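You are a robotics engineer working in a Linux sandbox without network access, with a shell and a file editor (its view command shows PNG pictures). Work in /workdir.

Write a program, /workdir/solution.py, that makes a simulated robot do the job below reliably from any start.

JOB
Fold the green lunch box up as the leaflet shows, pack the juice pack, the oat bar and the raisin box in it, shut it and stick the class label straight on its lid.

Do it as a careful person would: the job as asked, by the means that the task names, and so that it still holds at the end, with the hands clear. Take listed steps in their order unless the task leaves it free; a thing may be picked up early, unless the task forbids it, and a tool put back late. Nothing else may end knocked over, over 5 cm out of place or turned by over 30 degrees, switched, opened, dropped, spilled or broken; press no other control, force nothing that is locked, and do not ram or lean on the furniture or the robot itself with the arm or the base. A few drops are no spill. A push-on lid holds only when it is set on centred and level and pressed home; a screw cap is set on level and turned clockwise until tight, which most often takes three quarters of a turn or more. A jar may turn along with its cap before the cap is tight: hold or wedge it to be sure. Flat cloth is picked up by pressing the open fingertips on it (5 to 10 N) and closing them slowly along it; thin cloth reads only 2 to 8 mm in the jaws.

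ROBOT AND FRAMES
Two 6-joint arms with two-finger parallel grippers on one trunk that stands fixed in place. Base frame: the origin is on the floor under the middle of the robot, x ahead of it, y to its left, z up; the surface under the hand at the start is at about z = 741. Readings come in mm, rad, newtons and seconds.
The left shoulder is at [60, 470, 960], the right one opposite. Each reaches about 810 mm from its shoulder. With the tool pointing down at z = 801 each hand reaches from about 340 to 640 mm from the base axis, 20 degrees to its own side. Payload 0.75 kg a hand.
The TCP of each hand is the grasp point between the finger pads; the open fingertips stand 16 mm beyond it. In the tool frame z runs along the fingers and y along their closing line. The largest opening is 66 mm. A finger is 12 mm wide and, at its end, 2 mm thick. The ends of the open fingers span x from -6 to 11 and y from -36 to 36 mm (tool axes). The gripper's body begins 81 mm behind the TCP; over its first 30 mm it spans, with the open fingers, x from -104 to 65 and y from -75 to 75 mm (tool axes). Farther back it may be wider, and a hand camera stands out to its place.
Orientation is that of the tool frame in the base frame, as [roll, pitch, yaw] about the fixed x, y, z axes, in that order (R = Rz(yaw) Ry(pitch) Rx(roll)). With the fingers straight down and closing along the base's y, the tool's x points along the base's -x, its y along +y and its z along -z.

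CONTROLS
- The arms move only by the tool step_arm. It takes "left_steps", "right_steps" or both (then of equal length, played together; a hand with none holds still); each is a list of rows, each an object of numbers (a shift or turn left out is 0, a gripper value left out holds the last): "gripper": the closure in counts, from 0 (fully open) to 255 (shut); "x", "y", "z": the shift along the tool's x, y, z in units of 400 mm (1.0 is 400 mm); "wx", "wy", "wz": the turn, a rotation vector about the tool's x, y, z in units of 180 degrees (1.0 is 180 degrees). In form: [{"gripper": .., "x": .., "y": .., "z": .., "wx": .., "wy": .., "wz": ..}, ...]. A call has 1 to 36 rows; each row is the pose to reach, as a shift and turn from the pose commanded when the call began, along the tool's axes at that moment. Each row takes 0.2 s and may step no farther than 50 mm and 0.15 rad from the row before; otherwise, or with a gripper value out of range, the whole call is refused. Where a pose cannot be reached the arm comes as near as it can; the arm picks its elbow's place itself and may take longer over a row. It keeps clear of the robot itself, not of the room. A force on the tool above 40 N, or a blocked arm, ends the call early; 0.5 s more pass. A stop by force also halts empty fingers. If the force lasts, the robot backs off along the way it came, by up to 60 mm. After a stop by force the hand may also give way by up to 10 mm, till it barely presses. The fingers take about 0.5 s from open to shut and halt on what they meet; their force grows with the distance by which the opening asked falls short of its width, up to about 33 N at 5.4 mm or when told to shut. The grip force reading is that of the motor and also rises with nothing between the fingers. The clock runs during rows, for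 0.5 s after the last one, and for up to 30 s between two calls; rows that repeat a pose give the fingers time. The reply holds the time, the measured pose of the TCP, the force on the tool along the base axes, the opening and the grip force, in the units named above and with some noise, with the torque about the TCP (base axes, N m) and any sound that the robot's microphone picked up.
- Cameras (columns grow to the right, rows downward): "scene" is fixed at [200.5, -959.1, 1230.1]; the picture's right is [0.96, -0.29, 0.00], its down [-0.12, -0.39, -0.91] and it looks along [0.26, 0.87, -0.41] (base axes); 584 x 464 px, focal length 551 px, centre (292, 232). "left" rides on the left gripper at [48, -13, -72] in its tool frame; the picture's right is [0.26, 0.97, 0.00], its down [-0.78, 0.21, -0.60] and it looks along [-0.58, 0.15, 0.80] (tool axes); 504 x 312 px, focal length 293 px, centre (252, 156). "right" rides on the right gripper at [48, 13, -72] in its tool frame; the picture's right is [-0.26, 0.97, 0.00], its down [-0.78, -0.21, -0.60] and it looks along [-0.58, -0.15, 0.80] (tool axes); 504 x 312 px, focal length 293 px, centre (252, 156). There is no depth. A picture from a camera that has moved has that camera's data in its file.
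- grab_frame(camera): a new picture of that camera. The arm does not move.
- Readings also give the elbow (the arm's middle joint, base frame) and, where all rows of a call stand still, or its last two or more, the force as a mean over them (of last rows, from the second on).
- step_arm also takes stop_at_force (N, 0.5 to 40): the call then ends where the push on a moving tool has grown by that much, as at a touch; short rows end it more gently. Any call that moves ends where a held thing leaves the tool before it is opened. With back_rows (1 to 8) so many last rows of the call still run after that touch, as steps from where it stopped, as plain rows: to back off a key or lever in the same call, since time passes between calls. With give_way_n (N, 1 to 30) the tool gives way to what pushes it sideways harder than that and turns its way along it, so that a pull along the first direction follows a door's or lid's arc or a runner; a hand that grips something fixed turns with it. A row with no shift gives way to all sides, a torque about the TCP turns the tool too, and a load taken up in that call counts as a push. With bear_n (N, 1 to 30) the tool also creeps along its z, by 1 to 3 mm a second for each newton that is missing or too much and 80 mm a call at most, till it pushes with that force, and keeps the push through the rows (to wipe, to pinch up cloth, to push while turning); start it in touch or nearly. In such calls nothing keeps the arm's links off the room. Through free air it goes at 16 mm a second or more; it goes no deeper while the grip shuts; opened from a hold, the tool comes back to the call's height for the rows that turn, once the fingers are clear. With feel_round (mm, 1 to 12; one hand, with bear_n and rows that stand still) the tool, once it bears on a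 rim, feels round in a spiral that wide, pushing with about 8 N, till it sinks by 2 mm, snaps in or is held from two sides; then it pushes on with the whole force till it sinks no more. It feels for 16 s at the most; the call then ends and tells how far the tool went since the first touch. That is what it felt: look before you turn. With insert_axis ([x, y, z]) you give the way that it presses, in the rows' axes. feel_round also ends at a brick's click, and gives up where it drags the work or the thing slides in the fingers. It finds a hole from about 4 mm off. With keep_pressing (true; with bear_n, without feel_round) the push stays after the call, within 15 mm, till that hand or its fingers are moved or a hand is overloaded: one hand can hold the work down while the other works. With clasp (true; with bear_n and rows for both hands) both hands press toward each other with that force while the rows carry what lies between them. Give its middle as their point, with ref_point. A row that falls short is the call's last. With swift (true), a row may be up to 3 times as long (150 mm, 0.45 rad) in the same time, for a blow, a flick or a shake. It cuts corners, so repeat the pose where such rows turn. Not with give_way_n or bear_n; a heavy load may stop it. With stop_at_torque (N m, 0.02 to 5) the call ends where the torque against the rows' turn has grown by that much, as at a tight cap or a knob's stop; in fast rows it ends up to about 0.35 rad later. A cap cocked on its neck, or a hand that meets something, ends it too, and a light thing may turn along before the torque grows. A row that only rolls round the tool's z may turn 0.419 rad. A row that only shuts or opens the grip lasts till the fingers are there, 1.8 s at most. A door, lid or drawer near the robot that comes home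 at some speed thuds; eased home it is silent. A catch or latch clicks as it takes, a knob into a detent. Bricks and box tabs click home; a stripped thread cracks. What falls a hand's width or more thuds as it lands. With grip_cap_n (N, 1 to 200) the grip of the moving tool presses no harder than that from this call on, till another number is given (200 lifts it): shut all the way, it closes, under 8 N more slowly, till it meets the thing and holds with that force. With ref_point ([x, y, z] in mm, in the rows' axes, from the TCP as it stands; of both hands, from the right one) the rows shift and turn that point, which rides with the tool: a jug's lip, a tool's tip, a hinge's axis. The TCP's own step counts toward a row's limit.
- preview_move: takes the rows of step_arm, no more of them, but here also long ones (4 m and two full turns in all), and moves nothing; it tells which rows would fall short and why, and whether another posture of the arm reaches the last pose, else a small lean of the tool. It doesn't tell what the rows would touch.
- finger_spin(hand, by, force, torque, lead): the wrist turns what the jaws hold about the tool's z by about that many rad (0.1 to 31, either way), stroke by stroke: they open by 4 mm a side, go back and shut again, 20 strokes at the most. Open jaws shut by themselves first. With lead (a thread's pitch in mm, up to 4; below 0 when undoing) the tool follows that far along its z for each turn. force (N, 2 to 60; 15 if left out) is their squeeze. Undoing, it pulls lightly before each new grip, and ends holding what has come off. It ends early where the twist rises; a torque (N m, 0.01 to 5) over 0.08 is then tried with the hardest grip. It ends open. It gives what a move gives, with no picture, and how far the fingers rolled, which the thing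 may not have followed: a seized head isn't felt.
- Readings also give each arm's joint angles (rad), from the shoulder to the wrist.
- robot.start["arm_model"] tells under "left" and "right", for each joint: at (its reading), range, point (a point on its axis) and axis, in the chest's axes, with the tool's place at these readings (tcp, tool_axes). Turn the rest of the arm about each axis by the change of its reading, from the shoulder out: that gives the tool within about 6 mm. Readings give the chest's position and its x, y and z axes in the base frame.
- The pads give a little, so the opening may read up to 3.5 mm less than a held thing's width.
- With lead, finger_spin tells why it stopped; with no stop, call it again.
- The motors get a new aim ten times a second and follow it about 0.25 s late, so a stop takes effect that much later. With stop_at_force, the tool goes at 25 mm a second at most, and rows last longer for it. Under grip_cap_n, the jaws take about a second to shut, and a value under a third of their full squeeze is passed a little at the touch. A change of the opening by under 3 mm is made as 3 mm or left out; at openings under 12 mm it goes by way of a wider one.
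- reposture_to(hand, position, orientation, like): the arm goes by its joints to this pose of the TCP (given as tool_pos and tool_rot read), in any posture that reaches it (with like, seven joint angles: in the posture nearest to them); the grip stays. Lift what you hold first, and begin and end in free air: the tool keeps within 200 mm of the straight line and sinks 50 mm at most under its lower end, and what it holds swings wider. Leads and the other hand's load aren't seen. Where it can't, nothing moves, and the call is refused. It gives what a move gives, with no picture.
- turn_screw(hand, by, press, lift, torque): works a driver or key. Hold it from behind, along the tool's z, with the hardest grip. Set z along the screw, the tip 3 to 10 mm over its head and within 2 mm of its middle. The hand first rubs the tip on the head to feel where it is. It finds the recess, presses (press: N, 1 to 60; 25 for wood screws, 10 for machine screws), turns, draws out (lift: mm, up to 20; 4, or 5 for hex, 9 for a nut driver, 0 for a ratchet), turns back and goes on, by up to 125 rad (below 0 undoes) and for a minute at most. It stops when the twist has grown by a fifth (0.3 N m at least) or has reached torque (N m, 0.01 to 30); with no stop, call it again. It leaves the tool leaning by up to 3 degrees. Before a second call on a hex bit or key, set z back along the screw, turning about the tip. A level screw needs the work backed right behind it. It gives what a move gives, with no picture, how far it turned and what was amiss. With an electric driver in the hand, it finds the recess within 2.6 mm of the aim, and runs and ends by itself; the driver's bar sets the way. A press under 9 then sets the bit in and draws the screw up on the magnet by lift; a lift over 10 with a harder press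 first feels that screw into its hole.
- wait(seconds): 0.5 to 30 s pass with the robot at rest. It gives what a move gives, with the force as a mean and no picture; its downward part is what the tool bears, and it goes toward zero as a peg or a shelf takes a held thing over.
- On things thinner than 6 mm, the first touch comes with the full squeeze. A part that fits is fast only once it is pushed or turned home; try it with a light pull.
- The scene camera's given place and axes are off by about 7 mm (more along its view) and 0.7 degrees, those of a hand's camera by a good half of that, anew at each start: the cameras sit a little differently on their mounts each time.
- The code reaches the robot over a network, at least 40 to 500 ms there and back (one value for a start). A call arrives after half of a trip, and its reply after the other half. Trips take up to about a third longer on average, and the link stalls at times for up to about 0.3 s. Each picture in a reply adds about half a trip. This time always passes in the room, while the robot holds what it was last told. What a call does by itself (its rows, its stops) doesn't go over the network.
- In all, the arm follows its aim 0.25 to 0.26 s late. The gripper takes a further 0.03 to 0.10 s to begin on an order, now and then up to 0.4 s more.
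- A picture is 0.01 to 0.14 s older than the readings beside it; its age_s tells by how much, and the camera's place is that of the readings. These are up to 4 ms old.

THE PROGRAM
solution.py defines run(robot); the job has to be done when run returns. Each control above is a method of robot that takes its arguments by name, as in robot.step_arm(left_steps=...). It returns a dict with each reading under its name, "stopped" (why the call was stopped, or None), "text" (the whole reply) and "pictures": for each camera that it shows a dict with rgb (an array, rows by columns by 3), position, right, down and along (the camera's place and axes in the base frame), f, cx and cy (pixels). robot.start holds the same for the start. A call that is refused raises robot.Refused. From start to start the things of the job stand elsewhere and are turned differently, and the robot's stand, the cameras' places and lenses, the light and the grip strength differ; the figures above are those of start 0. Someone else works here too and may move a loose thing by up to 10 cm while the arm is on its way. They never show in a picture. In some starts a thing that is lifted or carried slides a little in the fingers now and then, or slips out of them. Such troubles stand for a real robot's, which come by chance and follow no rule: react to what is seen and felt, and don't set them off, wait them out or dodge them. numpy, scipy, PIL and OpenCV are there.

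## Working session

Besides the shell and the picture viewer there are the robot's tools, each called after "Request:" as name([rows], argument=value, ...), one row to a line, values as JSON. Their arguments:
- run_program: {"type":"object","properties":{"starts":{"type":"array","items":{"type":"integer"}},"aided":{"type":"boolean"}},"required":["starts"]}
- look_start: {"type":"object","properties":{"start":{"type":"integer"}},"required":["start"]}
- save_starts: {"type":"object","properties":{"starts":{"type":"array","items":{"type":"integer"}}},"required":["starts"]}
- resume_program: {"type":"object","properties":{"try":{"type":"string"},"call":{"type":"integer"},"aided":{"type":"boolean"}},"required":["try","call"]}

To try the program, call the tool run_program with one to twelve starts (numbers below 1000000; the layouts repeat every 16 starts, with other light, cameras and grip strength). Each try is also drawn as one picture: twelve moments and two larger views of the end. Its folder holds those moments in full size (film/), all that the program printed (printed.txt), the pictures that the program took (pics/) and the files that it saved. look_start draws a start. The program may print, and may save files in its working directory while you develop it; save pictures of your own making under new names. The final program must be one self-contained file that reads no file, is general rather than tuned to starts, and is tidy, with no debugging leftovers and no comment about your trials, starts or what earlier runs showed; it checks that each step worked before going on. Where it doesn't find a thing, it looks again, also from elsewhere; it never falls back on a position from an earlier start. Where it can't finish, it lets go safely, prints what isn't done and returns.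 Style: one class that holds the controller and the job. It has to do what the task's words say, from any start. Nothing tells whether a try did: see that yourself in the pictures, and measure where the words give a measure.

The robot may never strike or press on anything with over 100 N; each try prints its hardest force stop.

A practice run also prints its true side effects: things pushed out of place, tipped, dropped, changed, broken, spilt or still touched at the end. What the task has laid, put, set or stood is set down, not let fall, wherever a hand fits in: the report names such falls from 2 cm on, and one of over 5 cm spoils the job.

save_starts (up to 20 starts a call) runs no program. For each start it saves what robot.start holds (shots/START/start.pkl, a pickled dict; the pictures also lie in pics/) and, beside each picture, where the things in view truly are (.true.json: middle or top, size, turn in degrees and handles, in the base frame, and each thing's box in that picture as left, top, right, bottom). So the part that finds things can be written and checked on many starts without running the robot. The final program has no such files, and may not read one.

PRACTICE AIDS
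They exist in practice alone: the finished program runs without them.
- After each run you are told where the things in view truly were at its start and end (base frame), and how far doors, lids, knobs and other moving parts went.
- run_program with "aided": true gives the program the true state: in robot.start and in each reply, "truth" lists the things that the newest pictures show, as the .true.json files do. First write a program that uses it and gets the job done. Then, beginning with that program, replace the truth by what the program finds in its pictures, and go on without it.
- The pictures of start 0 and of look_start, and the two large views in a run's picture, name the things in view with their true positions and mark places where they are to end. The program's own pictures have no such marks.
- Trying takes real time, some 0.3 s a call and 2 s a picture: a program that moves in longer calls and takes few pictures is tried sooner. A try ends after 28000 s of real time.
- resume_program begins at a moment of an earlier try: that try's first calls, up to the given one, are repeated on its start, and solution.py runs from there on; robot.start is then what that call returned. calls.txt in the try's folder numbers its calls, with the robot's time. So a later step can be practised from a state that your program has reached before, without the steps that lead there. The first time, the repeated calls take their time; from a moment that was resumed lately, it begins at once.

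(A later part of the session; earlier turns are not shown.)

Request:
run_program(starts=[67,69,70,71,72,73,74,75,76,77])

```text
start 67: the program ran to its end; ended at 1933 s after 728 calls; force stops 0; side effects: none; picture: runs/142_start67/film.png
truly, at the start (base frame, mm): green lunch box middle [354.0, -8.0, 751.0], turned -39.0 degrees; juice pack middle [376.0, -325.0, 765.0], turned 147.0 degrees; green lunch box inside top [357.0, -5.0, 753.0], turned -39.0 degrees; oat bar middle [660.0, -250.0, 758.0], turned 114.0 degrees; raisin box middle [551.0, -313.0, 759.0], turned 36.0 degrees; class label middle [263.0, 395.0, 825.0], turned -63.0 degrees; green lunch box left outer wall middle [255.0, 72.0, 751.0], turned to -0.0 degrees (shut 90.0, open 0.0); green lunch box left wall top middle [230.0, 92.0, 751.0], turned to 0.0 degrees (shut 90.0, open 0.0); green lunch box left back ear middle [313.0, 130.0, 751.0], turned to 0.0 degrees (shut 90.0, open 0.0); green lunch box left inner wall middle [205.0, 112.0, 751.0], turned to 0.0 degrees (shut 90.0, open 0.0); green lunch box right front ear middle [396.0, -146.0, 751.0], turned to -0.0 degrees (shut 90.0, open 0.0); green lunch box left front ear middle [211.0, 3.0, 751.0], turned to -0.0 degrees (shut 90.0, open 0.0); green lunch box right inner wall middle [504.0, -128.0, 751.0], turned to 0.0 degrees (shut 90.0, open 0.0); green lunch box back wall middle [406.0, 57.0, 751.0], turned to -0.0 degrees (shut 90.0, open 0.0); green lunch box front wall middle [303.0, -73.0, 751.0], turned to 0.0 degrees (shut 90.0, open 0.0); green lunch box right wall top middle [479.0, -108.0, 751.0], turned to 0.0 degrees (shut 90.0, open 0.0)
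truly, at the end (base frame, mm): class label middle [441.0, 83.0, 809.0], turned -143.0 degrees; label feeder middle [301.0, 414.0, 787.0], turned -63.0 degrees; green lunch box front wall middle [416.0, 133.0, 780.0], turned to 89.3 degrees (shut 90.0, open 0.0)
truly, parts that move: green lunch box left outer wall turns from 90 (shut) to 0 (open) degrees: -0 at the start, -0 to 91.7 on the way, 89.5 at the end; green lunch box left wall top turns from 90 (shut) to 0 (open) degrees: 0 at the start, 0 to 96.1 on the way, 84.7 at the end; green lunch box left back ear turns from 90 (shut) to 0 (open) degrees: 0 at the start, -7.2 to 110.6 on the way, 89.5 at the end; green lunch box left inner wall turns from 90 (shut) to 0 (open) degrees: 0 at the start, 0 to 98.9 on the way, 94.5 at the end; green lunch box right front ear turns from 90 (shut) to 0 (open) degrees: -0 at the start, -18.6 to 142.8 on the way, 89.5 at the end; green lunch box left front ear turns from 90 (shut) to 0 (open) degrees: -0 at the start, -16.5 to 139.4 on the way, 89.5 at the end; green lunch box right inner wall turns from 90 (shut) to 0 (open) degrees: 0 at the start, 0 to 119.8 on the way, 97 at the end; green lunch box back wall turns from 90 (shut) to 0 (open) degrees: -0 at the start, -0 to 140.2 on the way, 91 at the end
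The label lies on the lid, 1 degrees from straight.

start 69: the program ran to its end; ended at 1219 s after 583 calls; force stops 0; side effects: none; picture: runs/142_start69/film.png
truly, at the start (base frame, mm): green lunch box middle [324.0, 430.0, 744.0], turned -39.0 degrees; juice pack middle [641.0, 294.0, 757.0], turned 80.0 degrees; green lunch box inside top [326.0, 434.0, 745.0], turned -39.0 degrees; oat bar middle [676.0, 435.0, 751.0], turned -83.0 degrees; raisin box middle [539.0, 672.0, 751.0], turned -116.0 degrees; class label middle [126.0, 790.0, 818.0], turned -24.0 degrees; green lunch box front wall middle [271.0, 367.0, 744.0], turned to 0.0 degrees (shut 90.0, open 0.0); green lunch box right front ear middle [363.0, 292.0, 744.0], turned to -0.0 degrees (shut 90.0, open 0.0); green lunch box right outer wall middle [422.0, 349.0, 744.0], turned to -0.0 degrees (shut 90.0, open 0.0); green lunch box right wall top middle [447.0, 329.0, 744.0], turned to 0.0 degrees (shut 90.0, open 0.0); green lunch box right inner wall middle [472.0, 309.0, 744.0], turned to 0.0 degrees (shut 90.0, open 0.0); green lunch box back wall middle [376.0, 495.0, 744.0], turned to -0.0 degrees (shut 90.0, open 0.0); green lunch box right back ear middle [467.0, 418.0, 744.0], turned to 0.0 degrees (shut 90.0, open 0.0); green lunch box left front ear middle [180.0, 443.0, 744.0], turned to -0.0 degrees (shut 90.0, open 0.0); green lunch box left outer wall middle [225.0, 511.0, 744.0], turned to -0.0 degrees (shut 90.0, open 0.0); green lunch box left wall top middle [200.0, 532.0, 744.0], turned to 0.0 degrees (shut 90.0, open 0.0)
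truly, at the end (base frame, mm): class label middle [357.0, 547.0, 801.0], turned 73.0 degrees; green lunch box left wall top middle [320.0, 448.0, 802.0], turned to 82.7 degrees (shut 90.0, open 0.0); green lunch box lid middle [349.0, 539.0, 799.0], turned to 91.4 degrees (shut 90.0, open 0.0); green lunch box left lid wing middle [321.0, 456.0, 778.0], turned to 89.0 degrees (shut 90.0, open 0.0); green lunch box left inner wall middle [321.0, 452.0, 774.0], turned to 96.5 degrees (shut 90.0, open 0.0); green lunch box left outer wall middle [319.0, 445.0, 773.0], turned to 89.6 degrees (shut 90.0, open 0.0); green lunch box back wall middle [298.0, 555.0, 773.0], turned to 91.1 degrees (shut 90.0, open 0.0); green lunch box tuck flap middle [398.0, 523.0, 772.0], turned to 88.1 degrees (shut 90.0, open 0.0); green lunch box front wall middle [401.0, 522.0, 773.0], turned to 89.2 degrees (shut 90.0, open 0.0); green lunch box right wall top middle [378.0, 630.0, 802.0], turned to 83.6 degrees (shut 90.0, open 0.0); green lunch box right lid wing middle [375.0, 622.0, 778.0], turned to 89.0 degrees (shut 90.0, open 0.0); green lunch box right inner wall middle [377.0, 626.0, 774.0], turned to 95.6 degrees (shut 90.0, open 0.0); green lunch box right outer wall middle [379.0, 633.0, 773.0], turned to 89.6 degrees (shut 90.0, open 0.0)
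truly, parts that move: green lunch box front wall turns from 90 (shut) to 0 (open) degrees: 0 at the start, -1.8 to 151.6 on the way, 89.2 at the end; green lunch box right front ear turns from 90 (shut) to 0 (open) degrees: -0 at the start, -42 to 141.3 on the way, 89.5 at the end; green lunch box right outer wall turns from 90 (shut) to 0 (open) degrees: -0 at the start, -0 to 91.6 on the way, 89.6 at the end; green lunch box right wall top turns from 90 (shut) to 0 (open) degrees: 0 at the start, 0 to 98 on the way, 83.6 at the end; green lunch box right inner wall turns from 90 (shut) to 0 (open) degrees: 0 at the start, 0 to 99.6 on the way, 95.6 at the end; green lunch box back wall turns from 90 (shut) to 0 (open) degrees: -0 at the start, -0.1 to 138.2 on the way, 91.1 at the end; green lunch box right back ear turns from 90 (shut) to 0 (open) degrees: 0 at the start, -1.4 to 129.6 on the way, 89.5 at the end; green lunch box left front ear turns from 90 (shut) to 0 (open) degrees: -0 at the start, -41.3 to 137.5 on the way, 89.5 at the end
The label lies on the lid, 0 degrees from straight.

start 70: the program ran to its end; ended at 1622 s after 724 calls; force stops 0; side effects: none; picture: runs/142_start70/film.png
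truly, at the start (base frame, mm): green lunch box middle [395.0, 45.0, 743.0], turned -102.0 degrees; juice pack middle [459.0, -245.0, 756.0], turned -130.0 degrees; green lunch box inside top [399.0, 44.0, 744.0], turned -102.0 degrees; oat bar middle [614.0, -253.0, 750.0], turned -173.0 degrees; raisin box middle [660.0, -139.0, 750.0], turned -17.0 degrees; class label middle [496.0, 388.0, 817.0], turned -76.0 degrees; green lunch box left front ear middle [340.0, 178.0, 743.0], turned to -0.0 degrees (shut 90.0, open 0.0); green lunch box front wall middle [314.0, 62.0, 743.0], turned to 0.0 degrees (shut 90.0, open 0.0); green lunch box left outer wall middle [421.0, 169.0, 743.0], turned to -0.0 degrees (shut 90.0, open 0.0); green lunch box left wall top middle [428.0, 201.0, 743.0], turned to 0.0 degrees (shut 90.0, open 0.0); green lunch box right inner wall middle [355.0, -143.0, 743.0], turned to 0.0 degrees (shut 90.0, open 0.0); green lunch box right wall top middle [361.0, -112.0, 743.0], turned to 0.0 degrees (shut 90.0, open 0.0); green lunch box left inner wall middle [435.0, 232.0, 743.0], turned to 0.0 degrees (shut 90.0, open 0.0); green lunch box right outer wall middle [368.0, -80.0, 743.0], turned to -0.0 degrees (shut 90.0, open 0.0); green lunch box right front ear middle [290.0, -54.0, 743.0], turned to -0.0 degrees (shut 90.0, open 0.0); green lunch box left back ear middle [499.0, 144.0, 743.0], turned to 0.0 degrees (shut 90.0, open 0.0)
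truly, at the end (base frame, mm): class label middle [465.0, 52.0, 801.0], turned 145.0 degrees; label feeder middle [538.0, 398.0, 779.0], turned -76.0 degrees; green lunch box left wall top middle [370.0, 110.0, 801.0], turned to 84.2 degrees (shut 90.0, open 0.0); green lunch box left outer wall middle [367.0, 112.0, 772.0], turned to 89.5 degrees (shut 90.0, open 0.0)
truly, parts that move: green lunch box left front ear turns from 90 (shut) to 0 (open) degrees: -0 at the start, -18.1 to 141.4 on the way, 89.5 at the end; green lunch box front wall turns from 90 (shut) to 0 (open) degrees: 0 at the start, 0 to 143.6 on the way, 89.3 at the end; green lunch box left outer wall turns from 90 (shut) to 0 (open) degrees: -0 at the start, -4.1 to 91.8 on the way, 89.5 at the end; green lunch box left wall top turns from 90 (shut) to 0 (open) degrees: 0 at the start, 0 to 97.8 on the way, 84.2 at the end; green lunch box right inner wall turns from 90 (shut) to 0 (open) degrees: 0 at the start, 0 to 113.1 on the way, 94.3 at the end; green lunch box right wall top turns from 90 (shut) to 0 (open) degrees: 0 at the start, 0 to 86.5 on the way, 85 at the end; green lunch box left inner wall turns from 90 (shut) to 0 (open) degrees: 0 at the start, 0 to 109 on the way, 95.1 at the end; green lunch box right outer wall turns from 90 (shut) to 0 (open) degrees: -0 at the start, -0 to 91.6 on the way, 89.5 at the end
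The label lies on the lid, 0 degrees from straight.

start 71: the program ran to its end; ended at 1267 s after 625 calls; force stops 0; side effects: none; picture: runs/142_start71/film.png
truly, at the start (base frame, mm): green lunch box middle [533.0, -575.0, 742.0], turned 66.0 degrees; juice pack middle [38.0, -779.0, 756.0], turned -172.0 degrees; green lunch box inside top [530.0, -573.0, 744.0], turned 66.0 degrees; oat bar middle [239.0, -631.0, 749.0], turned 114.0 degrees; raisin box middle [165.0, -885.0, 750.0], turned -156.0 degrees; class label middle [751.0, -509.0, 816.0], turned -146.0 degrees; green lunch box left lid wing middle [339.0, -608.0, 742.0], turned to 0.0 degrees (shut 90.0, open 0.0); leaflet middle [452.0, -1026.0, 874.0], turned -178.0 degrees; green lunch box left back ear middle [411.0, -651.0, 742.0], turned to 0.0 degrees (shut 90.0, open 0.0); green lunch box left inner wall middle [457.0, -750.0, 742.0], turned to 0.0 degrees (shut 90.0, open 0.0); green lunch box left wall top middle [469.0, -721.0, 742.0], turned to 0.0 degrees (shut 90.0, open 0.0); green lunch box left outer wall middle [482.0, -692.0, 742.0], turned to -0.0 degrees (shut 90.0, open 0.0); green lunch box right lid wing middle [425.0, -410.0, 742.0], turned to 0.0 degrees (shut 90.0, open 0.0)
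truly, at the end (base frame, mm): raisin box middle [381.0, -673.0, 753.0], turned -119.0 degrees; class label middle [751.0, -509.0, 816.0], turned -146.0 degrees; green lunch box tuck flap middle [370.0, -607.0, 931.0], turned to 0.2 degrees (shut 90.0, open 0.0); green lunch box right lid wing middle [426.0, -515.0, 853.0], turned to -6.5 degrees (shut 90.0, open 0.0); green lunch box lid middle [371.0, -608.0, 853.0], turned to -0.3 degrees (shut 90.0, open 0.0); green lunch box left lid wing middle [314.0, -700.0, 853.0], turned to -1.1 degrees (shut 90.0, open 0.0); green lunch box back wall middle [372.0, -609.0, 772.0], turned to 89.2 degrees (shut 90.0, open 0.0); green lunch box right wall top middle [469.0, -557.0, 801.0], turned to 82.9 degrees (shut 90.0, open 0.0); green lunch box right outer wall middle [471.0, -554.0, 772.0], turned to 89.5 degrees (shut 90.0, open 0.0); green lunch box left wall top middle [369.0, -719.0, 801.0], turned to 78.0 degrees (shut 90.0, open 0.0); green lunch box left inner wall middle [371.0, -715.0, 773.0], turned to 101.2 degrees (shut 90.0, open 0.0); green lunch box left outer wall middle [367.0, -721.0, 772.0], turned to 89.6 degrees (shut 90.0, open 0.0); green lunch box front wall middle [465.0, -666.0, 771.0], turned to 89.2 degrees (shut 90.0, open 0.0)
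truly, parts that move: green lunch box left lid wing turns from 90 (shut) to 0 (open) degrees: 0 at the start, -6 to 0.5 on the way, -1.1 at the end; green lunch box left back ear turns from 90 (shut) to 0 (open) degrees: 0 at the start, -1.3 to 108.8 on the way, 89.5 at the end; green lunch box left inner wall turns from 90 (shut) to 0 (open) degrees: 0 at the start, 0 to 122.3 on the way, 101.2 at the end; green lunch box left wall top turns from 90 (shut) to 0 (open) degrees: 0 at the start, 0 to 79.4 on the way, 78 at the end; green lunch box left outer wall turns from 90 (shut) to 0 (open) degrees: -0 at the start, -0 to 90.6 on the way, 89.6 at the end; green lunch box right lid wing turns from 90 (shut) to 0 (open) degrees: 0 at the start, -18.3 to 0.7 on the way, -6.5 at the end; green lunch box tuck flap turns from 90 (shut) to 0 (open) degrees: -0 at the start, -0 to 0.2 on the way, 0.2 at the end; green lunch box lid turns from 90 (shut) to 0 (open) degrees: -0 at the start, -5.3 to 0.5 on the way, -0.3 at the end
Setback in packing the oat bar: the arm fell short
Setback in packing the oat bar: the fingers missed the oat bar
Setback in packing the oat bar: the fingers missed the oat bar
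Setback in packing the oat bar: the arm fell short
Setback in packing the oat bar: the arm fell short
Setback in packing the oat bar: the fingers missed the oat bar
Setback in packing the oat bar: the fingers missed the oat bar
Setback in packing the oat bar: the fingers missed the oat bar
Setback in packing the oat bar: the fingers missed the oat bar
Not done: packing the oat bar
Not done: shutting the lid
Not done: sticking the label on
Not done: pressing the label down

start 72: the program ran to its end; ended at 1443 s after 660 calls; force stops 0; side effects: none; picture: runs/142_start72/film.png
truly, at the start (base frame, mm): green lunch box middle [309.0, 389.0, 748.0], turned -36.0 degrees; juice pack middle [539.0, 123.0, 762.0], turned -56.0 degrees; green lunch box inside top [312.0, 392.0, 750.0], turned -36.0 degrees; oat bar middle [674.0, 371.0, 755.0], turned -138.0 degrees; raisin box middle [554.0, 323.0, 756.0], turned 130.0 degrees; class label middle [126.0, 695.0, 822.0], turned -65.0 degrees; green lunch box right outer wall middle [412.0, 314.0, 748.0], turned to -0.0 degrees (shut 90.0, open 0.0); green lunch box front wall middle [260.0, 322.0, 748.0], turned to 0.0 degrees (shut 90.0, open 0.0); green lunch box back wall middle [358.0, 456.0, 748.0], turned to -0.0 degrees (shut 90.0, open 0.0); green lunch box right front ear middle [357.0, 253.0, 748.0], turned to -0.0 degrees (shut 90.0, open 0.0); green lunch box right back ear middle [453.0, 385.0, 748.0], turned to 0.0 degrees (shut 90.0, open 0.0); green lunch box right wall top middle [438.0, 294.0, 748.0], turned to 0.0 degrees (shut 90.0, open 0.0); green lunch box right inner wall middle [464.0, 276.0, 748.0], turned to 0.0 degrees (shut 90.0, open 0.0); green lunch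 box left outer wall middle [206.0, 464.0, 748.0], turned to -0.0 degrees (shut 90.0, open 0.0); green lunch box lid middle [407.0, 522.0, 748.0], turned to -0.0 degrees (shut 90.0, open 0.0); green lunch box left front ear middle [165.0, 393.0, 748.0], turned to -0.0 degrees (shut 90.0, open 0.0)
truly, at the end (base frame, mm): class label middle [358.0, 406.0, 806.0], turned 108.0 degrees; green lunch box right wall top middle [326.0, 481.0, 807.0], turned to 83.9 degrees (shut 90.0, open 0.0); green lunch box right lid wing middle [328.0, 473.0, 783.0], turned to 89.0 degrees (shut 90.0, open 0.0); green lunch box lid middle [356.0, 390.0, 804.0], turned to 91.4 degrees (shut 90.0, open 0.0); green lunch box right inner wall middle [328.0, 477.0, 779.0], turned to 95.4 degrees (shut 90.0, open 0.0); green lunch box right outer wall middle [325.0, 484.0, 778.0], turned to 89.5 degrees (shut 90.0, open 0.0); green lunch box tuck flap middle [405.0, 407.0, 776.0], turned to 88.1 degrees (shut 90.0, open 0.0); green lunch box front wall middle [408.0, 408.0, 777.0], turned to 89.3 degrees (shut 90.0, open 0.0); green lunch box left wall top middle [387.0, 300.0, 807.0], turned to 81.3 degrees (shut 90.0, open 0.0); green lunch box left lid wing middle [383.0, 307.0, 783.0], turned to 89.0 degrees (shut 90.0, open 0.0); green lunch box left inner wall middle [385.0, 304.0, 779.0], turned to 97.9 degrees (shut 90.0, open 0.0); green lunch box left outer wall middle [388.0, 297.0, 778.0], turned to 89.6 degrees (shut 90.0, open 0.0); label feeder middle [165.0, 713.0, 784.0], turned -65.0 degrees; leaflet middle [598.0, 662.0, 880.0], turned -28.0 degrees
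truly, parts that move: green lunch box right outer wall turns from 90 (shut) to 0 (open) degrees: -0 at the start, -0.4 to 91.5 on the way, 89.5 at the end; green lunch box front wall turns from 90 (shut) to 0 (open) degrees: 0 at the start, 0 to 144 on the way, 89.3 at the end; green lunch box back wall turns from 90 (shut) to 0 (open) degrees: -0 at the start, -0.3 to 140.6 on the way, 91.2 at the end; green lunch box right front ear turns from 90 (shut) to 0 (open) degrees: -0 at the start, -19.4 to 143 on the way, 89.5 at the end; green lunch box right back ear turns from 90 (shut) to 0 (open) degrees: 0 at the start, -7.1 to 121.6 on the way, 89.5 at the end; green lunch box right wall top turns from 90 (shut) to 0 (open) degrees: 0 at the start, 0 to 98.1 on the way, 83.9 at the end; green lunch box right inner wall turns from 90 (shut) to 0 (open) degrees: 0 at the start, 0 to 99.5 on the way, 95.4 at the end; green lunch box left outer wall turns from 90 (shut) to 0 (open) degrees: -0 at the start, -0 to 91.6 on the way, 89.6 at the end
The label lies on the lid, 0 degrees from straight.

start 73: the program ran to its end; ended at 1775 s after 763 calls; force stops 0; side effects: none; picture: runs/142_start73/film.png
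truly, at the start (base frame, mm): green lunch box middle [379.0, 87.0, 733.0], turned -110.0 degrees; juice pack middle [414.0, -325.0, 746.0], turned 44.0 degrees; green lunch box inside top [382.0, 86.0, 734.0], turned -110.0 degrees; oat bar middle [454.0, -174.0, 740.0], turned 161.0 degrees; raisin box middle [643.0, -277.0, 740.0], turned -137.0 degrees; class label middle [460.0, 402.0, 807.0], turned -42.0 degrees; green lunch box right inner wall middle [313.0, -93.0, 733.0], turned to 0.0 degrees (shut 90.0, open 0.0); green lunch box right wall top middle [324.0, -63.0, 733.0], turned to 0.0 degrees (shut 90.0, open 0.0); green lunch box right back ear middle [415.0, -52.0, 733.0], turned to 0.0 degrees (shut 90.0, open 0.0); green lunch box right outer wall middle [335.0, -33.0, 733.0], turned to -0.0 degrees (shut 90.0, open 0.0); green lunch box right lid wing middle [497.0, -71.0, 733.0], turned to 0.0 degrees (shut 90.0, open 0.0); green lunch box front wall middle [301.0, 115.0, 733.0], turned to 0.0 degrees (shut 90.0, open 0.0); green lunch box right front ear middle [261.0, 4.0, 733.0], turned to -0.0 degrees (shut 90.0, open 0.0); green lunch box left front ear middle [342.0, 227.0, 733.0], turned to -0.0 degrees (shut 90.0, open 0.0); green lunch box left outer wall middle [422.0, 207.0, 733.0], turned to -0.0 degrees (shut 90.0, open 0.0); green lunch box back wall middle [457.0, 59.0, 733.0], turned to -0.0 degrees (shut 90.0, open 0.0)
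truly, at the end (base frame, mm): class label middle [400.0, 71.0, 790.0], turned -79.0 degrees; label feeder middle [489.0, 434.0, 769.0], turned -42.0 degrees; green lunch box left wall top middle [381.0, 176.0, 791.0], turned to 83.9 degrees (shut 90.0, open 0.0); green lunch box left outer wall middle [380.0, 179.0, 762.0], turned to 89.5 degrees (shut 90.0, open 0.0); green lunch box left inner wall middle [381.0, 172.0, 763.0], turned to 95.3 degrees (shut 90.0, open 0.0); green lunch box left lid wing middle [383.0, 168.0, 767.0], turned to 89.0 degrees (shut 90.0, open 0.0)
truly, parts that move: green lunch box right inner wall turns from 90 (shut) to 0 (open) degrees: 0 at the start, 0 to 121 on the way, 99.1 at the end; green lunch box right wall top turns from 90 (shut) to 0 (open) degrees: 0 at the start, 0 to 81.6 on the way, 80.1 at the end; green lunch box right back ear turns from 90 (shut) to 0 (open) degrees: 0 at the start, -4.7 to 130.3 on the way, 89.5 at the end; green lunch box right outer wall turns from 90 (shut) to 0 (open) degrees: -0 at the start, -0 to 91.4 on the way, 89.6 at the end; green lunch box right lid wing turns from 90 (shut) to 0 (open) degrees: 0 at the start, -12.7 to 142.4 on the way, 89 at the end; green lunch box front wall turns from 90 (shut) to 0 (open) degrees: 0 at the start, -0.7 to 144.3 on the way, 89.4 at the end; green lunch box right front ear turns from 90 (shut) to 0 (open) degrees: -0 at the start, -17.6 to 142.9 on the way, 89.5 at the end; green lunch box left front ear turns from 90 (shut) to 0 (open) degrees: -0 at the start, -19.6 to 141.9 on the way, 89.5 at the end
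Setback in shutting the lid: the arm fell short
The label lies on the lid, 0 degrees from straight.

start 74: the program ran to its end; ended at 1417 s after 691 calls; force stops 0; side effects: none; picture: runs/142_start74/film.png
truly, at the start (base frame, mm): green lunch box middle [196.0, 639.0, 747.0], turned -23.0 degrees; juice pack middle [663.0, 507.0, 761.0], turned -70.0 degrees; green lunch box inside top [197.0, 642.0, 749.0], turned -23.0 degrees; oat bar middle [500.0, 650.0, 754.0], turned 117.0 degrees; raisin box middle [487.0, 450.0, 755.0], turned 134.0 degrees; class label middle [19.0, 917.0, 821.0], turned -7.0 degrees; green lunch box right front ear middle [272.0, 517.0, 747.0], turned to -0.0 degrees (shut 90.0, open 0.0); green lunch box right inner wall middle [372.0, 563.0, 747.0], turned to 0.0 degrees (shut 90.0, open 0.0); green lunch box right wall top middle [342.0, 575.0, 747.0], turned to 0.0 degrees (shut 90.0, open 0.0); green lunch box right outer wall middle [313.0, 588.0, 747.0], turned to -0.0 degrees (shut 90.0, open 0.0); green lunch box right back ear middle [337.0, 667.0, 747.0], turned to 0.0 degrees (shut 90.0, open 0.0); green lunch box front wall middle [163.0, 563.0, 747.0], turned to 0.0 degrees (shut 90.0, open 0.0); green lunch box back wall middle [229.0, 715.0, 747.0], turned to -0.0 degrees (shut 90.0, open 0.0); green lunch box right lid wing middle [360.0, 747.0, 747.0], turned to 0.0 degrees (shut 90.0, open 0.0); green lunch box left front ear middle [54.0, 611.0, 747.0], turned to -0.0 degrees (shut 90.0, open 0.0); green lunch box lid middle [261.0, 790.0, 747.0], turned to -0.0 degrees (shut 90.0, open 0.0)
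truly, at the end (base frame, mm): class label middle [338.0, 624.0, 804.0], turned 151.0 degrees; green lunch box lid middle [340.0, 616.0, 803.0], turned to 91.4 degrees (shut 90.0, open 0.0); green lunch box left wall top middle [423.0, 568.0, 806.0], turned to 78.9 degrees (shut 90.0, open 0.0); green lunch box right wall top middle [258.0, 664.0, 806.0], turned to 82.5 degrees (shut 90.0, open 0.0); green lunch box left lid wing middle [416.0, 572.0, 782.0], turned to 89.0 degrees (shut 90.0, open 0.0); green lunch box right lid wing middle [265.0, 659.0, 782.0], turned to 89.0 degrees (shut 90.0, open 0.0); green lunch box left inner wall middle [420.0, 570.0, 778.0], turned to 100.3 degrees (shut 90.0, open 0.0); green lunch box right inner wall middle [261.0, 662.0, 778.0], turned to 96.7 degrees (shut 90.0, open 0.0); green lunch box left outer wall middle [426.0, 567.0, 777.0], turned to 89.6 degrees (shut 90.0, open 0.0); green lunch box right outer wall middle [255.0, 665.0, 777.0], turned to 89.6 degrees (shut 90.0, open 0.0); green lunch box tuck flap middle [366.0, 660.0, 775.0], turned to 88.1 degrees (shut 90.0, open 0.0); green lunch box front wall middle [368.0, 663.0, 776.0], turned to 89.3 degrees (shut 90.0, open 0.0)
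truly, parts that move: green lunch box right front ear turns from 90 (shut) to 0 (open) degrees: -0 at the start, -21.1 to 140.8 on the way, 89.5 at the end; green lunch box right inner wall turns from 90 (shut) to 0 (open) degrees: 0 at the start, 0 to 100.6 on the way, 96.7 at the end; green lunch box right wall top turns from 90 (shut) to 0 (open) degrees: 0 at the start, 0 to 96 on the way, 82.5 at the end; green lunch box right outer wall turns from 90 (shut) to 0 (open) degrees: -0 at the start, -0 to 91.8 on the way, 89.6 at the end; green lunch box right back ear turns from 90 (shut) to 0 (open) degrees: 0 at the start, -1.2 to 126.9 on the way, 89.5 at the end; green lunch box front wall turns from 90 (shut) to 0 (open) degrees: 0 at the start, -1.8 to 144.8 on the way, 89.3 at the end; green lunch box back wall turns from 90 (shut) to 0 (open) degrees: -0 at the start, -0.1 to 139.9 on the way, 91.1 at the end; green lunch box right lid wing turns from 90 (shut) to 0 (open) degrees: 0 at the start, 0 to 139 on the way, 89 at the end
Setback in folding the box: the arm fell short
Setback in folding the box: the fingers missed the oat bar
The label lies on the lid, 3 degrees from straight.

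start 75: the program ran to its end; ended at 1466 s after 675 calls; force stops 0; side effects: none; picture: runs/142_start75/film.png
truly, at the start (base frame, mm): green lunch box middle [377.0, -28.0, 732.0], turned -81.0 degrees; juice pack middle [428.0, -304.0, 746.0], turned -70.0 degrees; green lunch box inside top [381.0, -27.0, 734.0], turned -81.0 degrees; oat bar middle [562.0, -238.0, 739.0], turned -161.0 degrees; raisin box middle [548.0, -398.0, 740.0], turned 58.0 degrees; class label middle [521.0, 297.0, 806.0], turned -50.0 degrees; green lunch box right inner wall middle [406.0, -217.0, 732.0], turned to 0.0 degrees (shut 90.0, open 0.0); green lunch box right wall top middle [402.0, -186.0, 732.0], turned to 0.0 degrees (shut 90.0, open 0.0); green lunch box right outer wall middle [397.0, -154.0, 732.0], turned to -0.0 degrees (shut 90.0, open 0.0); green lunch box right front ear middle [314.0, -158.0, 732.0], turned to -0.0 degrees (shut 90.0, open 0.0); green lunch box left front ear middle [278.0, 77.0, 732.0], turned to -0.0 degrees (shut 90.0, open 0.0); green lunch box front wall middle [295.0, -41.0, 732.0], turned to 0.0 degrees (shut 90.0, open 0.0); green lunch box left outer wall middle [357.0, 98.0, 732.0], turned to -0.0 degrees (shut 90.0, open 0.0); green lunch box right back ear middle [476.0, -132.0, 732.0], turned to 0.0 degrees (shut 90.0, open 0.0); green lunch box left wall top middle [352.0, 130.0, 732.0], turned to 0.0 degrees (shut 90.0, open 0.0); green lunch box left inner wall middle [347.0, 161.0, 732.0], turned to 0.0 degrees (shut 90.0, open 0.0)
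truly, at the end (base frame, mm): class label middle [394.0, -18.0, 790.0], turned -137.0 degrees; label feeder middle [554.0, 324.0, 768.0], turned -50.0 degrees
truly, parts that move: green lunch box right inner wall turns from 90 (shut) to 0 (open) degrees: 0 at the start, 0 to 100.1 on the way, 96.1 at the end; green lunch box right wall top turns from 90 (shut) to 0 (open) degrees: 0 at the start, 0 to 89.1 on the way, 83.2 at the end; green lunch box right outer wall turns from 90 (shut) to 0 (open) degrees: -0 at the start, -0.1 to 91.5 on the way, 89.6 at the end; green lunch box right front ear turns from 90 (shut) to 0 (open) degrees: -0 at the start, -20.1 to 140.1 on the way, 89.5 at the end; green lunch box left front ear turns from 90 (shut) to 0 (open) degrees: -0 at the start, -17.7 to 142.2 on the way, 89.5 at the end; green lunch box front wall turns from 90 (shut) to 0 (open) degrees: 0 at the start, 0 to 144.4 on the way, 89.3 at the end; green lunch box left outer wall turns from 90 (shut) to 0 (open) degrees: -0 at the start, -0 to 91 on the way, 89.5 at the end; green lunch box right back ear turns from 90 (shut) to 0 (open) degrees: 0 at the start, -5.7 to 129.3 on the way, 89.5 at the end
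The label lies on the lid, 0 degrees from straight.

start 76: the program ran to its end; ended at 1494 s after 743 calls; force stops 0; side effects: none; picture: runs/142_start76/film.png
truly, at the start (base frame, mm): green lunch box middle [413.0, 209.0, 739.0], turned -55.0 degrees; juice pack middle [436.0, -248.0, 752.0], turned -49.0 degrees; green lunch box inside top [416.0, 212.0, 740.0], turned -55.0 degrees; oat bar middle [576.0, -106.0, 746.0], turned 146.0 degrees; raisin box middle [448.0, -85.0, 746.0], turned 93.0 degrees; class label middle [435.0, 546.0, 812.0], turned -91.0 degrees; green lunch box left lid wing middle [484.0, 393.0, 739.0], turned to 0.0 degrees (shut 90.0, open 0.0); green lunch box left back ear middle [410.0, 353.0, 739.0], turned to 0.0 degrees (shut 90.0, open 0.0); green lunch box lid middle [547.0, 305.0, 739.0], turned to -0.0 degrees (shut 90.0, open 0.0); green lunch box back wall middle [480.0, 257.0, 739.0], turned to -0.0 degrees (shut 90.0, open 0.0); green lunch box left outer wall middle [339.0, 313.0, 739.0], turned to -0.0 degrees (shut 90.0, open 0.0); label feeder middle [478.0, 545.0, 775.0], turned -91.0 degrees; green lunch box left wall top middle [320.0, 340.0, 739.0], turned to 0.0 degrees (shut 90.0, open 0.0); green lunch box left inner wall middle [302.0, 365.0, 739.0], turned to 0.0 degrees (shut 90.0, open 0.0); green lunch box tuck flap middle [610.0, 350.0, 739.0], turned to -0.0 degrees (shut 90.0, open 0.0); green lunch box left front ear middle [277.0, 259.0, 739.0], turned to -0.0 degrees (shut 90.0, open 0.0)
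truly, at the end (base frame, mm): class label middle [389.0, 175.0, 796.0], turned -86.0 degrees; green lunch box left wall top middle [388.0, 279.0, 797.0], turned to 80.9 degrees (shut 90.0, open 0.0); label feeder middle [478.0, 545.0, 775.0], turned -91.0 degrees; green lunch box left outer wall middle [388.0, 282.0, 768.0], turned to 89.6 degrees (shut 90.0, open 0.0); green lunch box left inner wall middle [388.0, 275.0, 769.0], turned to 98.3 degrees (shut 90.0, open 0.0); green lunch box lid middle [395.0, 184.0, 794.0], turned to 91.5 degrees (shut 90.0, open 0.0); green lunch box front wall middle [340.0, 180.0, 767.0], turned to 89.4 degrees (shut 90.0, open 0.0); green lunch box tuck flap middle [343.0, 180.0, 766.0], turned to 88.1 degrees (shut 90.0, open 0.0)
truly, parts that move: green lunch box left lid wing turns from 90 (shut) to 0 (open) degrees: 0 at the start, 0 to 140.6 on the way, 89 at the end; green lunch box left back ear turns from 90 (shut) to 0 (open) degrees: 0 at the start, -1.7 to 129.9 on the way, 89.5 at the end; green lunch box lid turns from 90 (shut) to 0 (open) degrees: -0 at the start, -1.1 to 91.5 on the way, 91.5 at the end; green lunch box back wall turns from 90 (shut) to 0 (open) degrees: -0 at the start, -1.4 to 140.2 on the way, 91.1 at the end; green lunch box left outer wall turns from 90 (shut) to 0 (open) degrees: -0 at the start, -9.2 to 91.7 on the way, 89.6 at the end; green lunch box left wall top turns from 90 (shut) to 0 (open) degrees: 0 at the start, 0 to 84.3 on the way, 80.9 at the end; green lunch box left inner wall turns from 90 (shut) to 0 (open) degrees: 0 at the start, 0 to 101.7 on the way, 98.3 at the end; green lunch box tuck flap turns from 90 (shut) to 0 (open) degrees: -0 at the start, -5 to 128.7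 on the way, 88.1 at the end
The label lies on the lid, 0 degrees from straight.

start 77: the program ran to its end; ended at 1609 s after 747 calls; force stops 0; side effects: none; picture: runs/142_start77/film.png
truly, at the start (base frame, mm): green lunch box middle [417.0, -10.0, 735.0], turned 72.0 degrees; juice pack middle [352.0, -359.0, 748.0], turned -95.0 degrees; green lunch box inside top [413.0, -9.0, 736.0], turned 72.0 degrees; oat bar middle [494.0, -327.0, 742.0], turned 31.0 degrees; raisin box middle [261.0, -193.0, 742.0], turned 53.0 degrees; class label middle [493.0, 400.0, 808.0], turned -64.0 degrees; green lunch box left inner wall middle [359.0, -193.0, 735.0], turned to 0.0 degrees (shut 90.0, open 0.0); green lunch box left front ear middle [458.0, -148.0, 735.0], turned to -0.0 degrees (shut 90.0, open 0.0); green lunch box left wall top middle [368.0, -163.0, 735.0], turned to 0.0 degrees (shut 90.0, open 0.0); green lunch box left outer wall middle [378.0, -132.0, 735.0], turned to -0.0 degrees (shut 90.0, open 0.0); green lunch box lid middle [260.0, 39.0, 735.0], turned to -0.0 degrees (shut 90.0, open 0.0); green lunch box back wall middle [337.0, 15.0, 735.0], turned to -0.0 degrees (shut 90.0, open 0.0); green lunch box right lid wing middle [292.0, 143.0, 735.0], turned to 0.0 degrees (shut 90.0, open 0.0); green lunch box tuck flap middle [186.0, 63.0, 735.0], turned to -0.0 degrees (shut 90.0, open 0.0); green lunch box right back ear middle [375.0, 127.0, 735.0], turned to 0.0 degrees (shut 90.0, open 0.0); green lunch box left back ear middle [303.0, -99.0, 735.0], turned to 0.0 degrees (shut 90.0, open 0.0)
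truly, at the end (base frame, mm): class label middle [375.0, 53.0, 792.0], turned -107.0 degrees
truly, parts that move: green lunch box left inner wall turns from 90 (shut) to 0 (open) degrees: 0 at the start, 0 to 122.4 on the way, 101.1 at the end; green lunch box left front ear turns from 90 (shut) to 0 (open) degrees: -0 at the start, -21.5 to 138.8 on the way, 89.5 at the end; green lunch box left wall top turns from 90 (shut) to 0 (open) degrees: 0 at the start, 0 to 79.7 on the way, 78.1 at the end; green lunch box left outer wall turns from 90 (shut) to 0 (open) degrees: -0 at the start, -0 to 92.1 on the way, 89.6 at the end; green lunch box lid turns from 90 (shut) to 0 (open) degrees: -0 at the start, -1.2 to 91.5 on the way, 91.2 at the end; green lunch box back wall turns from 90 (shut) to 0 (open) degrees: -0 at the start, -0.1 to 140 on the way, 91.3 at the end; green lunch box right lid wing turns from 90 (shut) to 0 (open) degrees: 0 at the start, 0 to 138.8 on the way, 89 at the end; green lunch box tuck flap turns from 90 (shut) to 0 (open) degrees: -0 at the start, -3.9 to 119.7 on the way, 88.3 at the end
Setback in packing the raisin box: stopped in row 5 (right hand): the held thing left the tool; the commanded pose is now the measured one
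Setback in packing the raisin box: stopped in row 10 (right hand): the held thing left the tool; the commanded pose is now the measured one
The label lies on the lid, 1 degrees from straight.
```

```bash
cd /workdir; ls runs | grep 142; ls runs/142_start71; cat runs/142_start71/printed.txt; wc -l runs/142_start71/calls.txt; cmp solution.py runs/142_start71/solution.py
```

```text
142_start67
142_start69
142_start70
142_start71
142_start72
142_start73
142_start74
142_start75
142_start76
142_start77
calls.txt
film
film.png
pics
printed.txt
solution.py
Setback in packing the oat bar: the arm fell short
Setback in packing the oat bar: the fingers missed the oat bar
Setback in packing the oat bar: the fingers missed the oat bar
Setback in packing the oat bar: the arm fell short
Setback in packing the oat bar: the arm fell short
Setback in packing the oat bar: the fingers missed the oat bar
Setback in packing the oat bar: the fingers missed the oat bar
Setback in packing the oat bar: the fingers missed the oat bar
Setback in packing the oat bar: the fingers missed the oat bar
Not done: packing the oat bar
Not done: shutting the lid
Not done: sticking the label on
Not done: pressing the label down
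625 runs/142_start71/calls.txt
```

View /workdir/runs/142_start71/film.png

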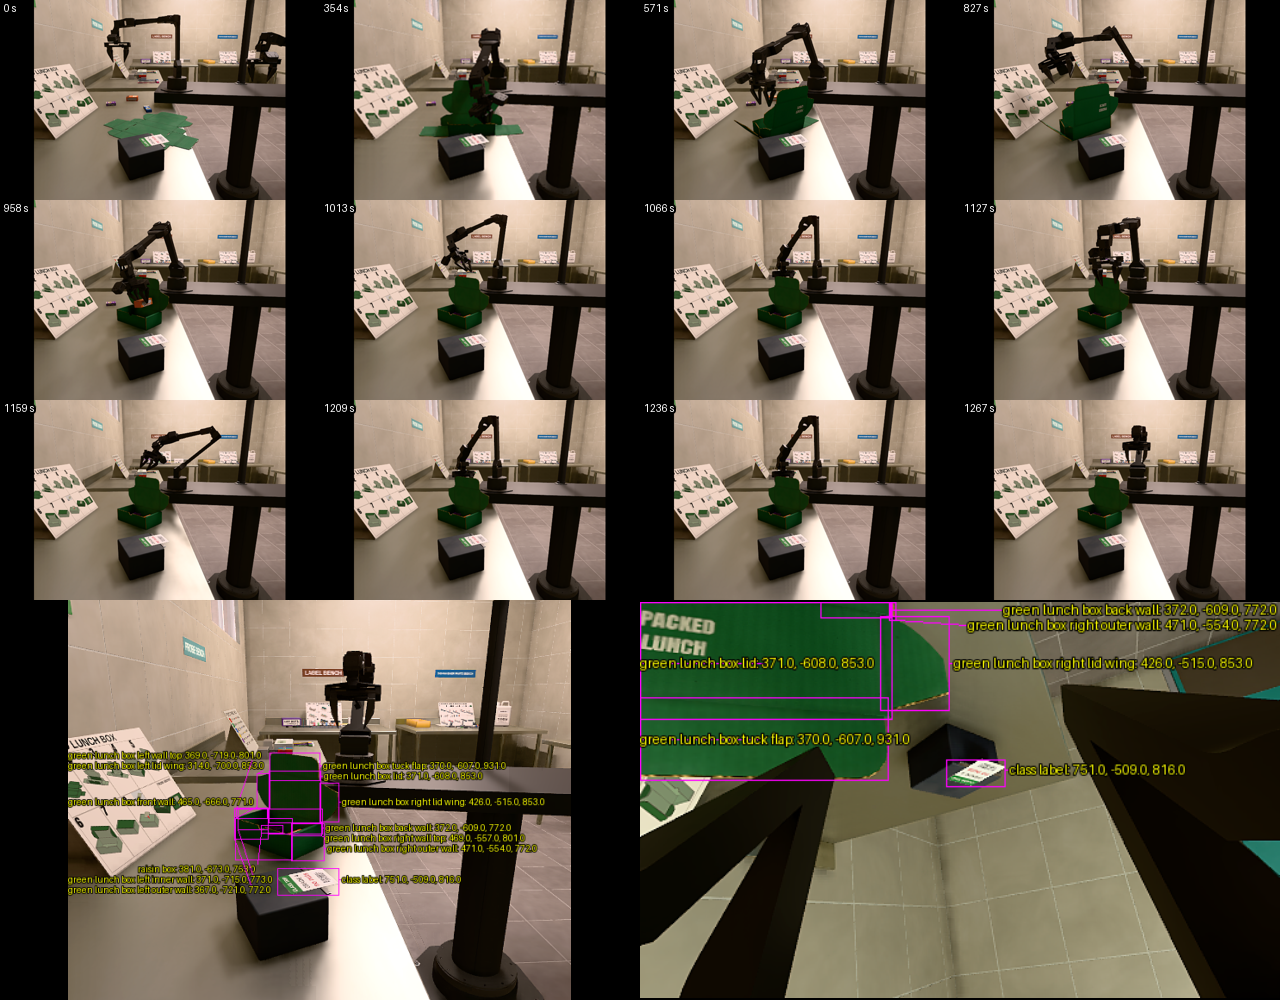

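```bash
cd /workdir; sed -n 440,625p runs/142_start71/calls.txt | cut -c1-150 | awk 'NR%1==0' | head -90; ls runs/142_start71/pics | tail -40 | tr '\n' ' '
```

```text
440 939.5 s grab_frame
441 942.5 s step_arm
442 942.6 s grab_frame
443 945.5 s step_arm
444 950.5 s step_arm
445 952.0 s step_arm
446 957.7 s step_arm
447 957.8 s grab_frame
448 958.0 s grab_frame
449 961.2 s step_arm
450 964.2 s step_arm
451 966.6 s step_arm
452 966.7 s grab_frame
453 967.0 s grab_frame
454 967.1 s grab_frame
455 970.7 s step_arm
456 970.8 s grab_frame
457 970.9 s grab_frame
458 971.5 s grab_frame
459 976.3 s step_arm
460 976.4 s grab_frame
461 979.5 s step_arm
462 979.5 s grab_frame
463 982.2 s step_arm
464 987.1 s step_arm
465 988.7 s step_arm
466 993.6 s step_arm
467 993.7 s grab_frame
468 993.9 s grab_frame
469 997.1 s step_arm
470 999.9 s step_arm
471 1002.2 s step_arm
472 1002.3 s grab_frame
473 1002.6 s grab_frame
474 1002.8 s grab_frame
475 1006.3 s step_arm
476 1006.4 s grab_frame
477 1006.5 s grab_frame
478 1007.1 s grab_frame
479 1012.0 s step_arm
480 1012.1 s grab_frame
481 1012.8 s grab_frame
482 1015.3 s step_arm
483 1015.4 s grab_frame
484 1018.5 s step_arm
485 1018.6 s grab_frame
486 1021.0 s step_arm
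487 1023.0 s step_arm
488 1025.4 s step_arm
489 1028.0 s step_arm
490 1028.0 s grab_frame
491 1028.2 s grab_frame
492 1034.2 s step_arm
493 1035.0 s reposture_to
494 1035.0 s grab_frame
495 1035.2 s grab_frame
496 1035.7 s grab_frame
497 1041.4 s step_arm
498 1041.5 s grab_frame
499 1041.8 s grab_frame
500 1043.7 s step_arm
501 1043.8 s grab_frame
502 1052.5 s step_arm
503 1053.7 s step_arm
504 1053.8 s grab_frame
505 1056.4 s step_arm
506 1057.5 s step_arm
507 1060.3 s step_arm
508 1062.7 s step_arm
509 1065.2 s step_arm
510 1065.3 s grab_frame
511 1065.5 s grab_frame
512 1065.9 s grab_frame
513 1071.5 s step_arm
514 1072.3 s reposture_to
515 1072.3 s grab_frame
516 1072.7 s grab_frame
517 1074.6 s step_arm
518 1074.7 s grab_frame
519 1080.0 s step_arm
520 1080.0 s grab_frame
521 1082.7 s step_arm
522 1084.0 s step_arm
523 1086.7 s step_arm
524 1089.1 s step_arm
525 1091.7 s step_arm
526 1091.8 s grab_frame
527 1091.9 s grab_frame
528 1092.4 s grab_frame
529 1097.9 s step_arm
611_right.json 611_right.png 612_scene.json 612_scene.png 614_right.json 614_right.png 616_right.json 616_right.png 622_right.json 622_right.png 623_scene.json 623_scene.png 624_scene.json 624_scene.png 627_right.json 627_right.png 628_scene.json 628_scene.png 630_right.json 630_right.png 632_right.json 632_right.png 638_right.json 638_right.png 639_scene.json 639_scene.png 640_scene.json 640_scene.png 643_right.json 643_right.png 644_scene.json 644_scene.png 646_right.json 646_right.png 648_right.json 648_right.png 654_right.json 654_right.png 655_scene.json 655_scene.png 
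```

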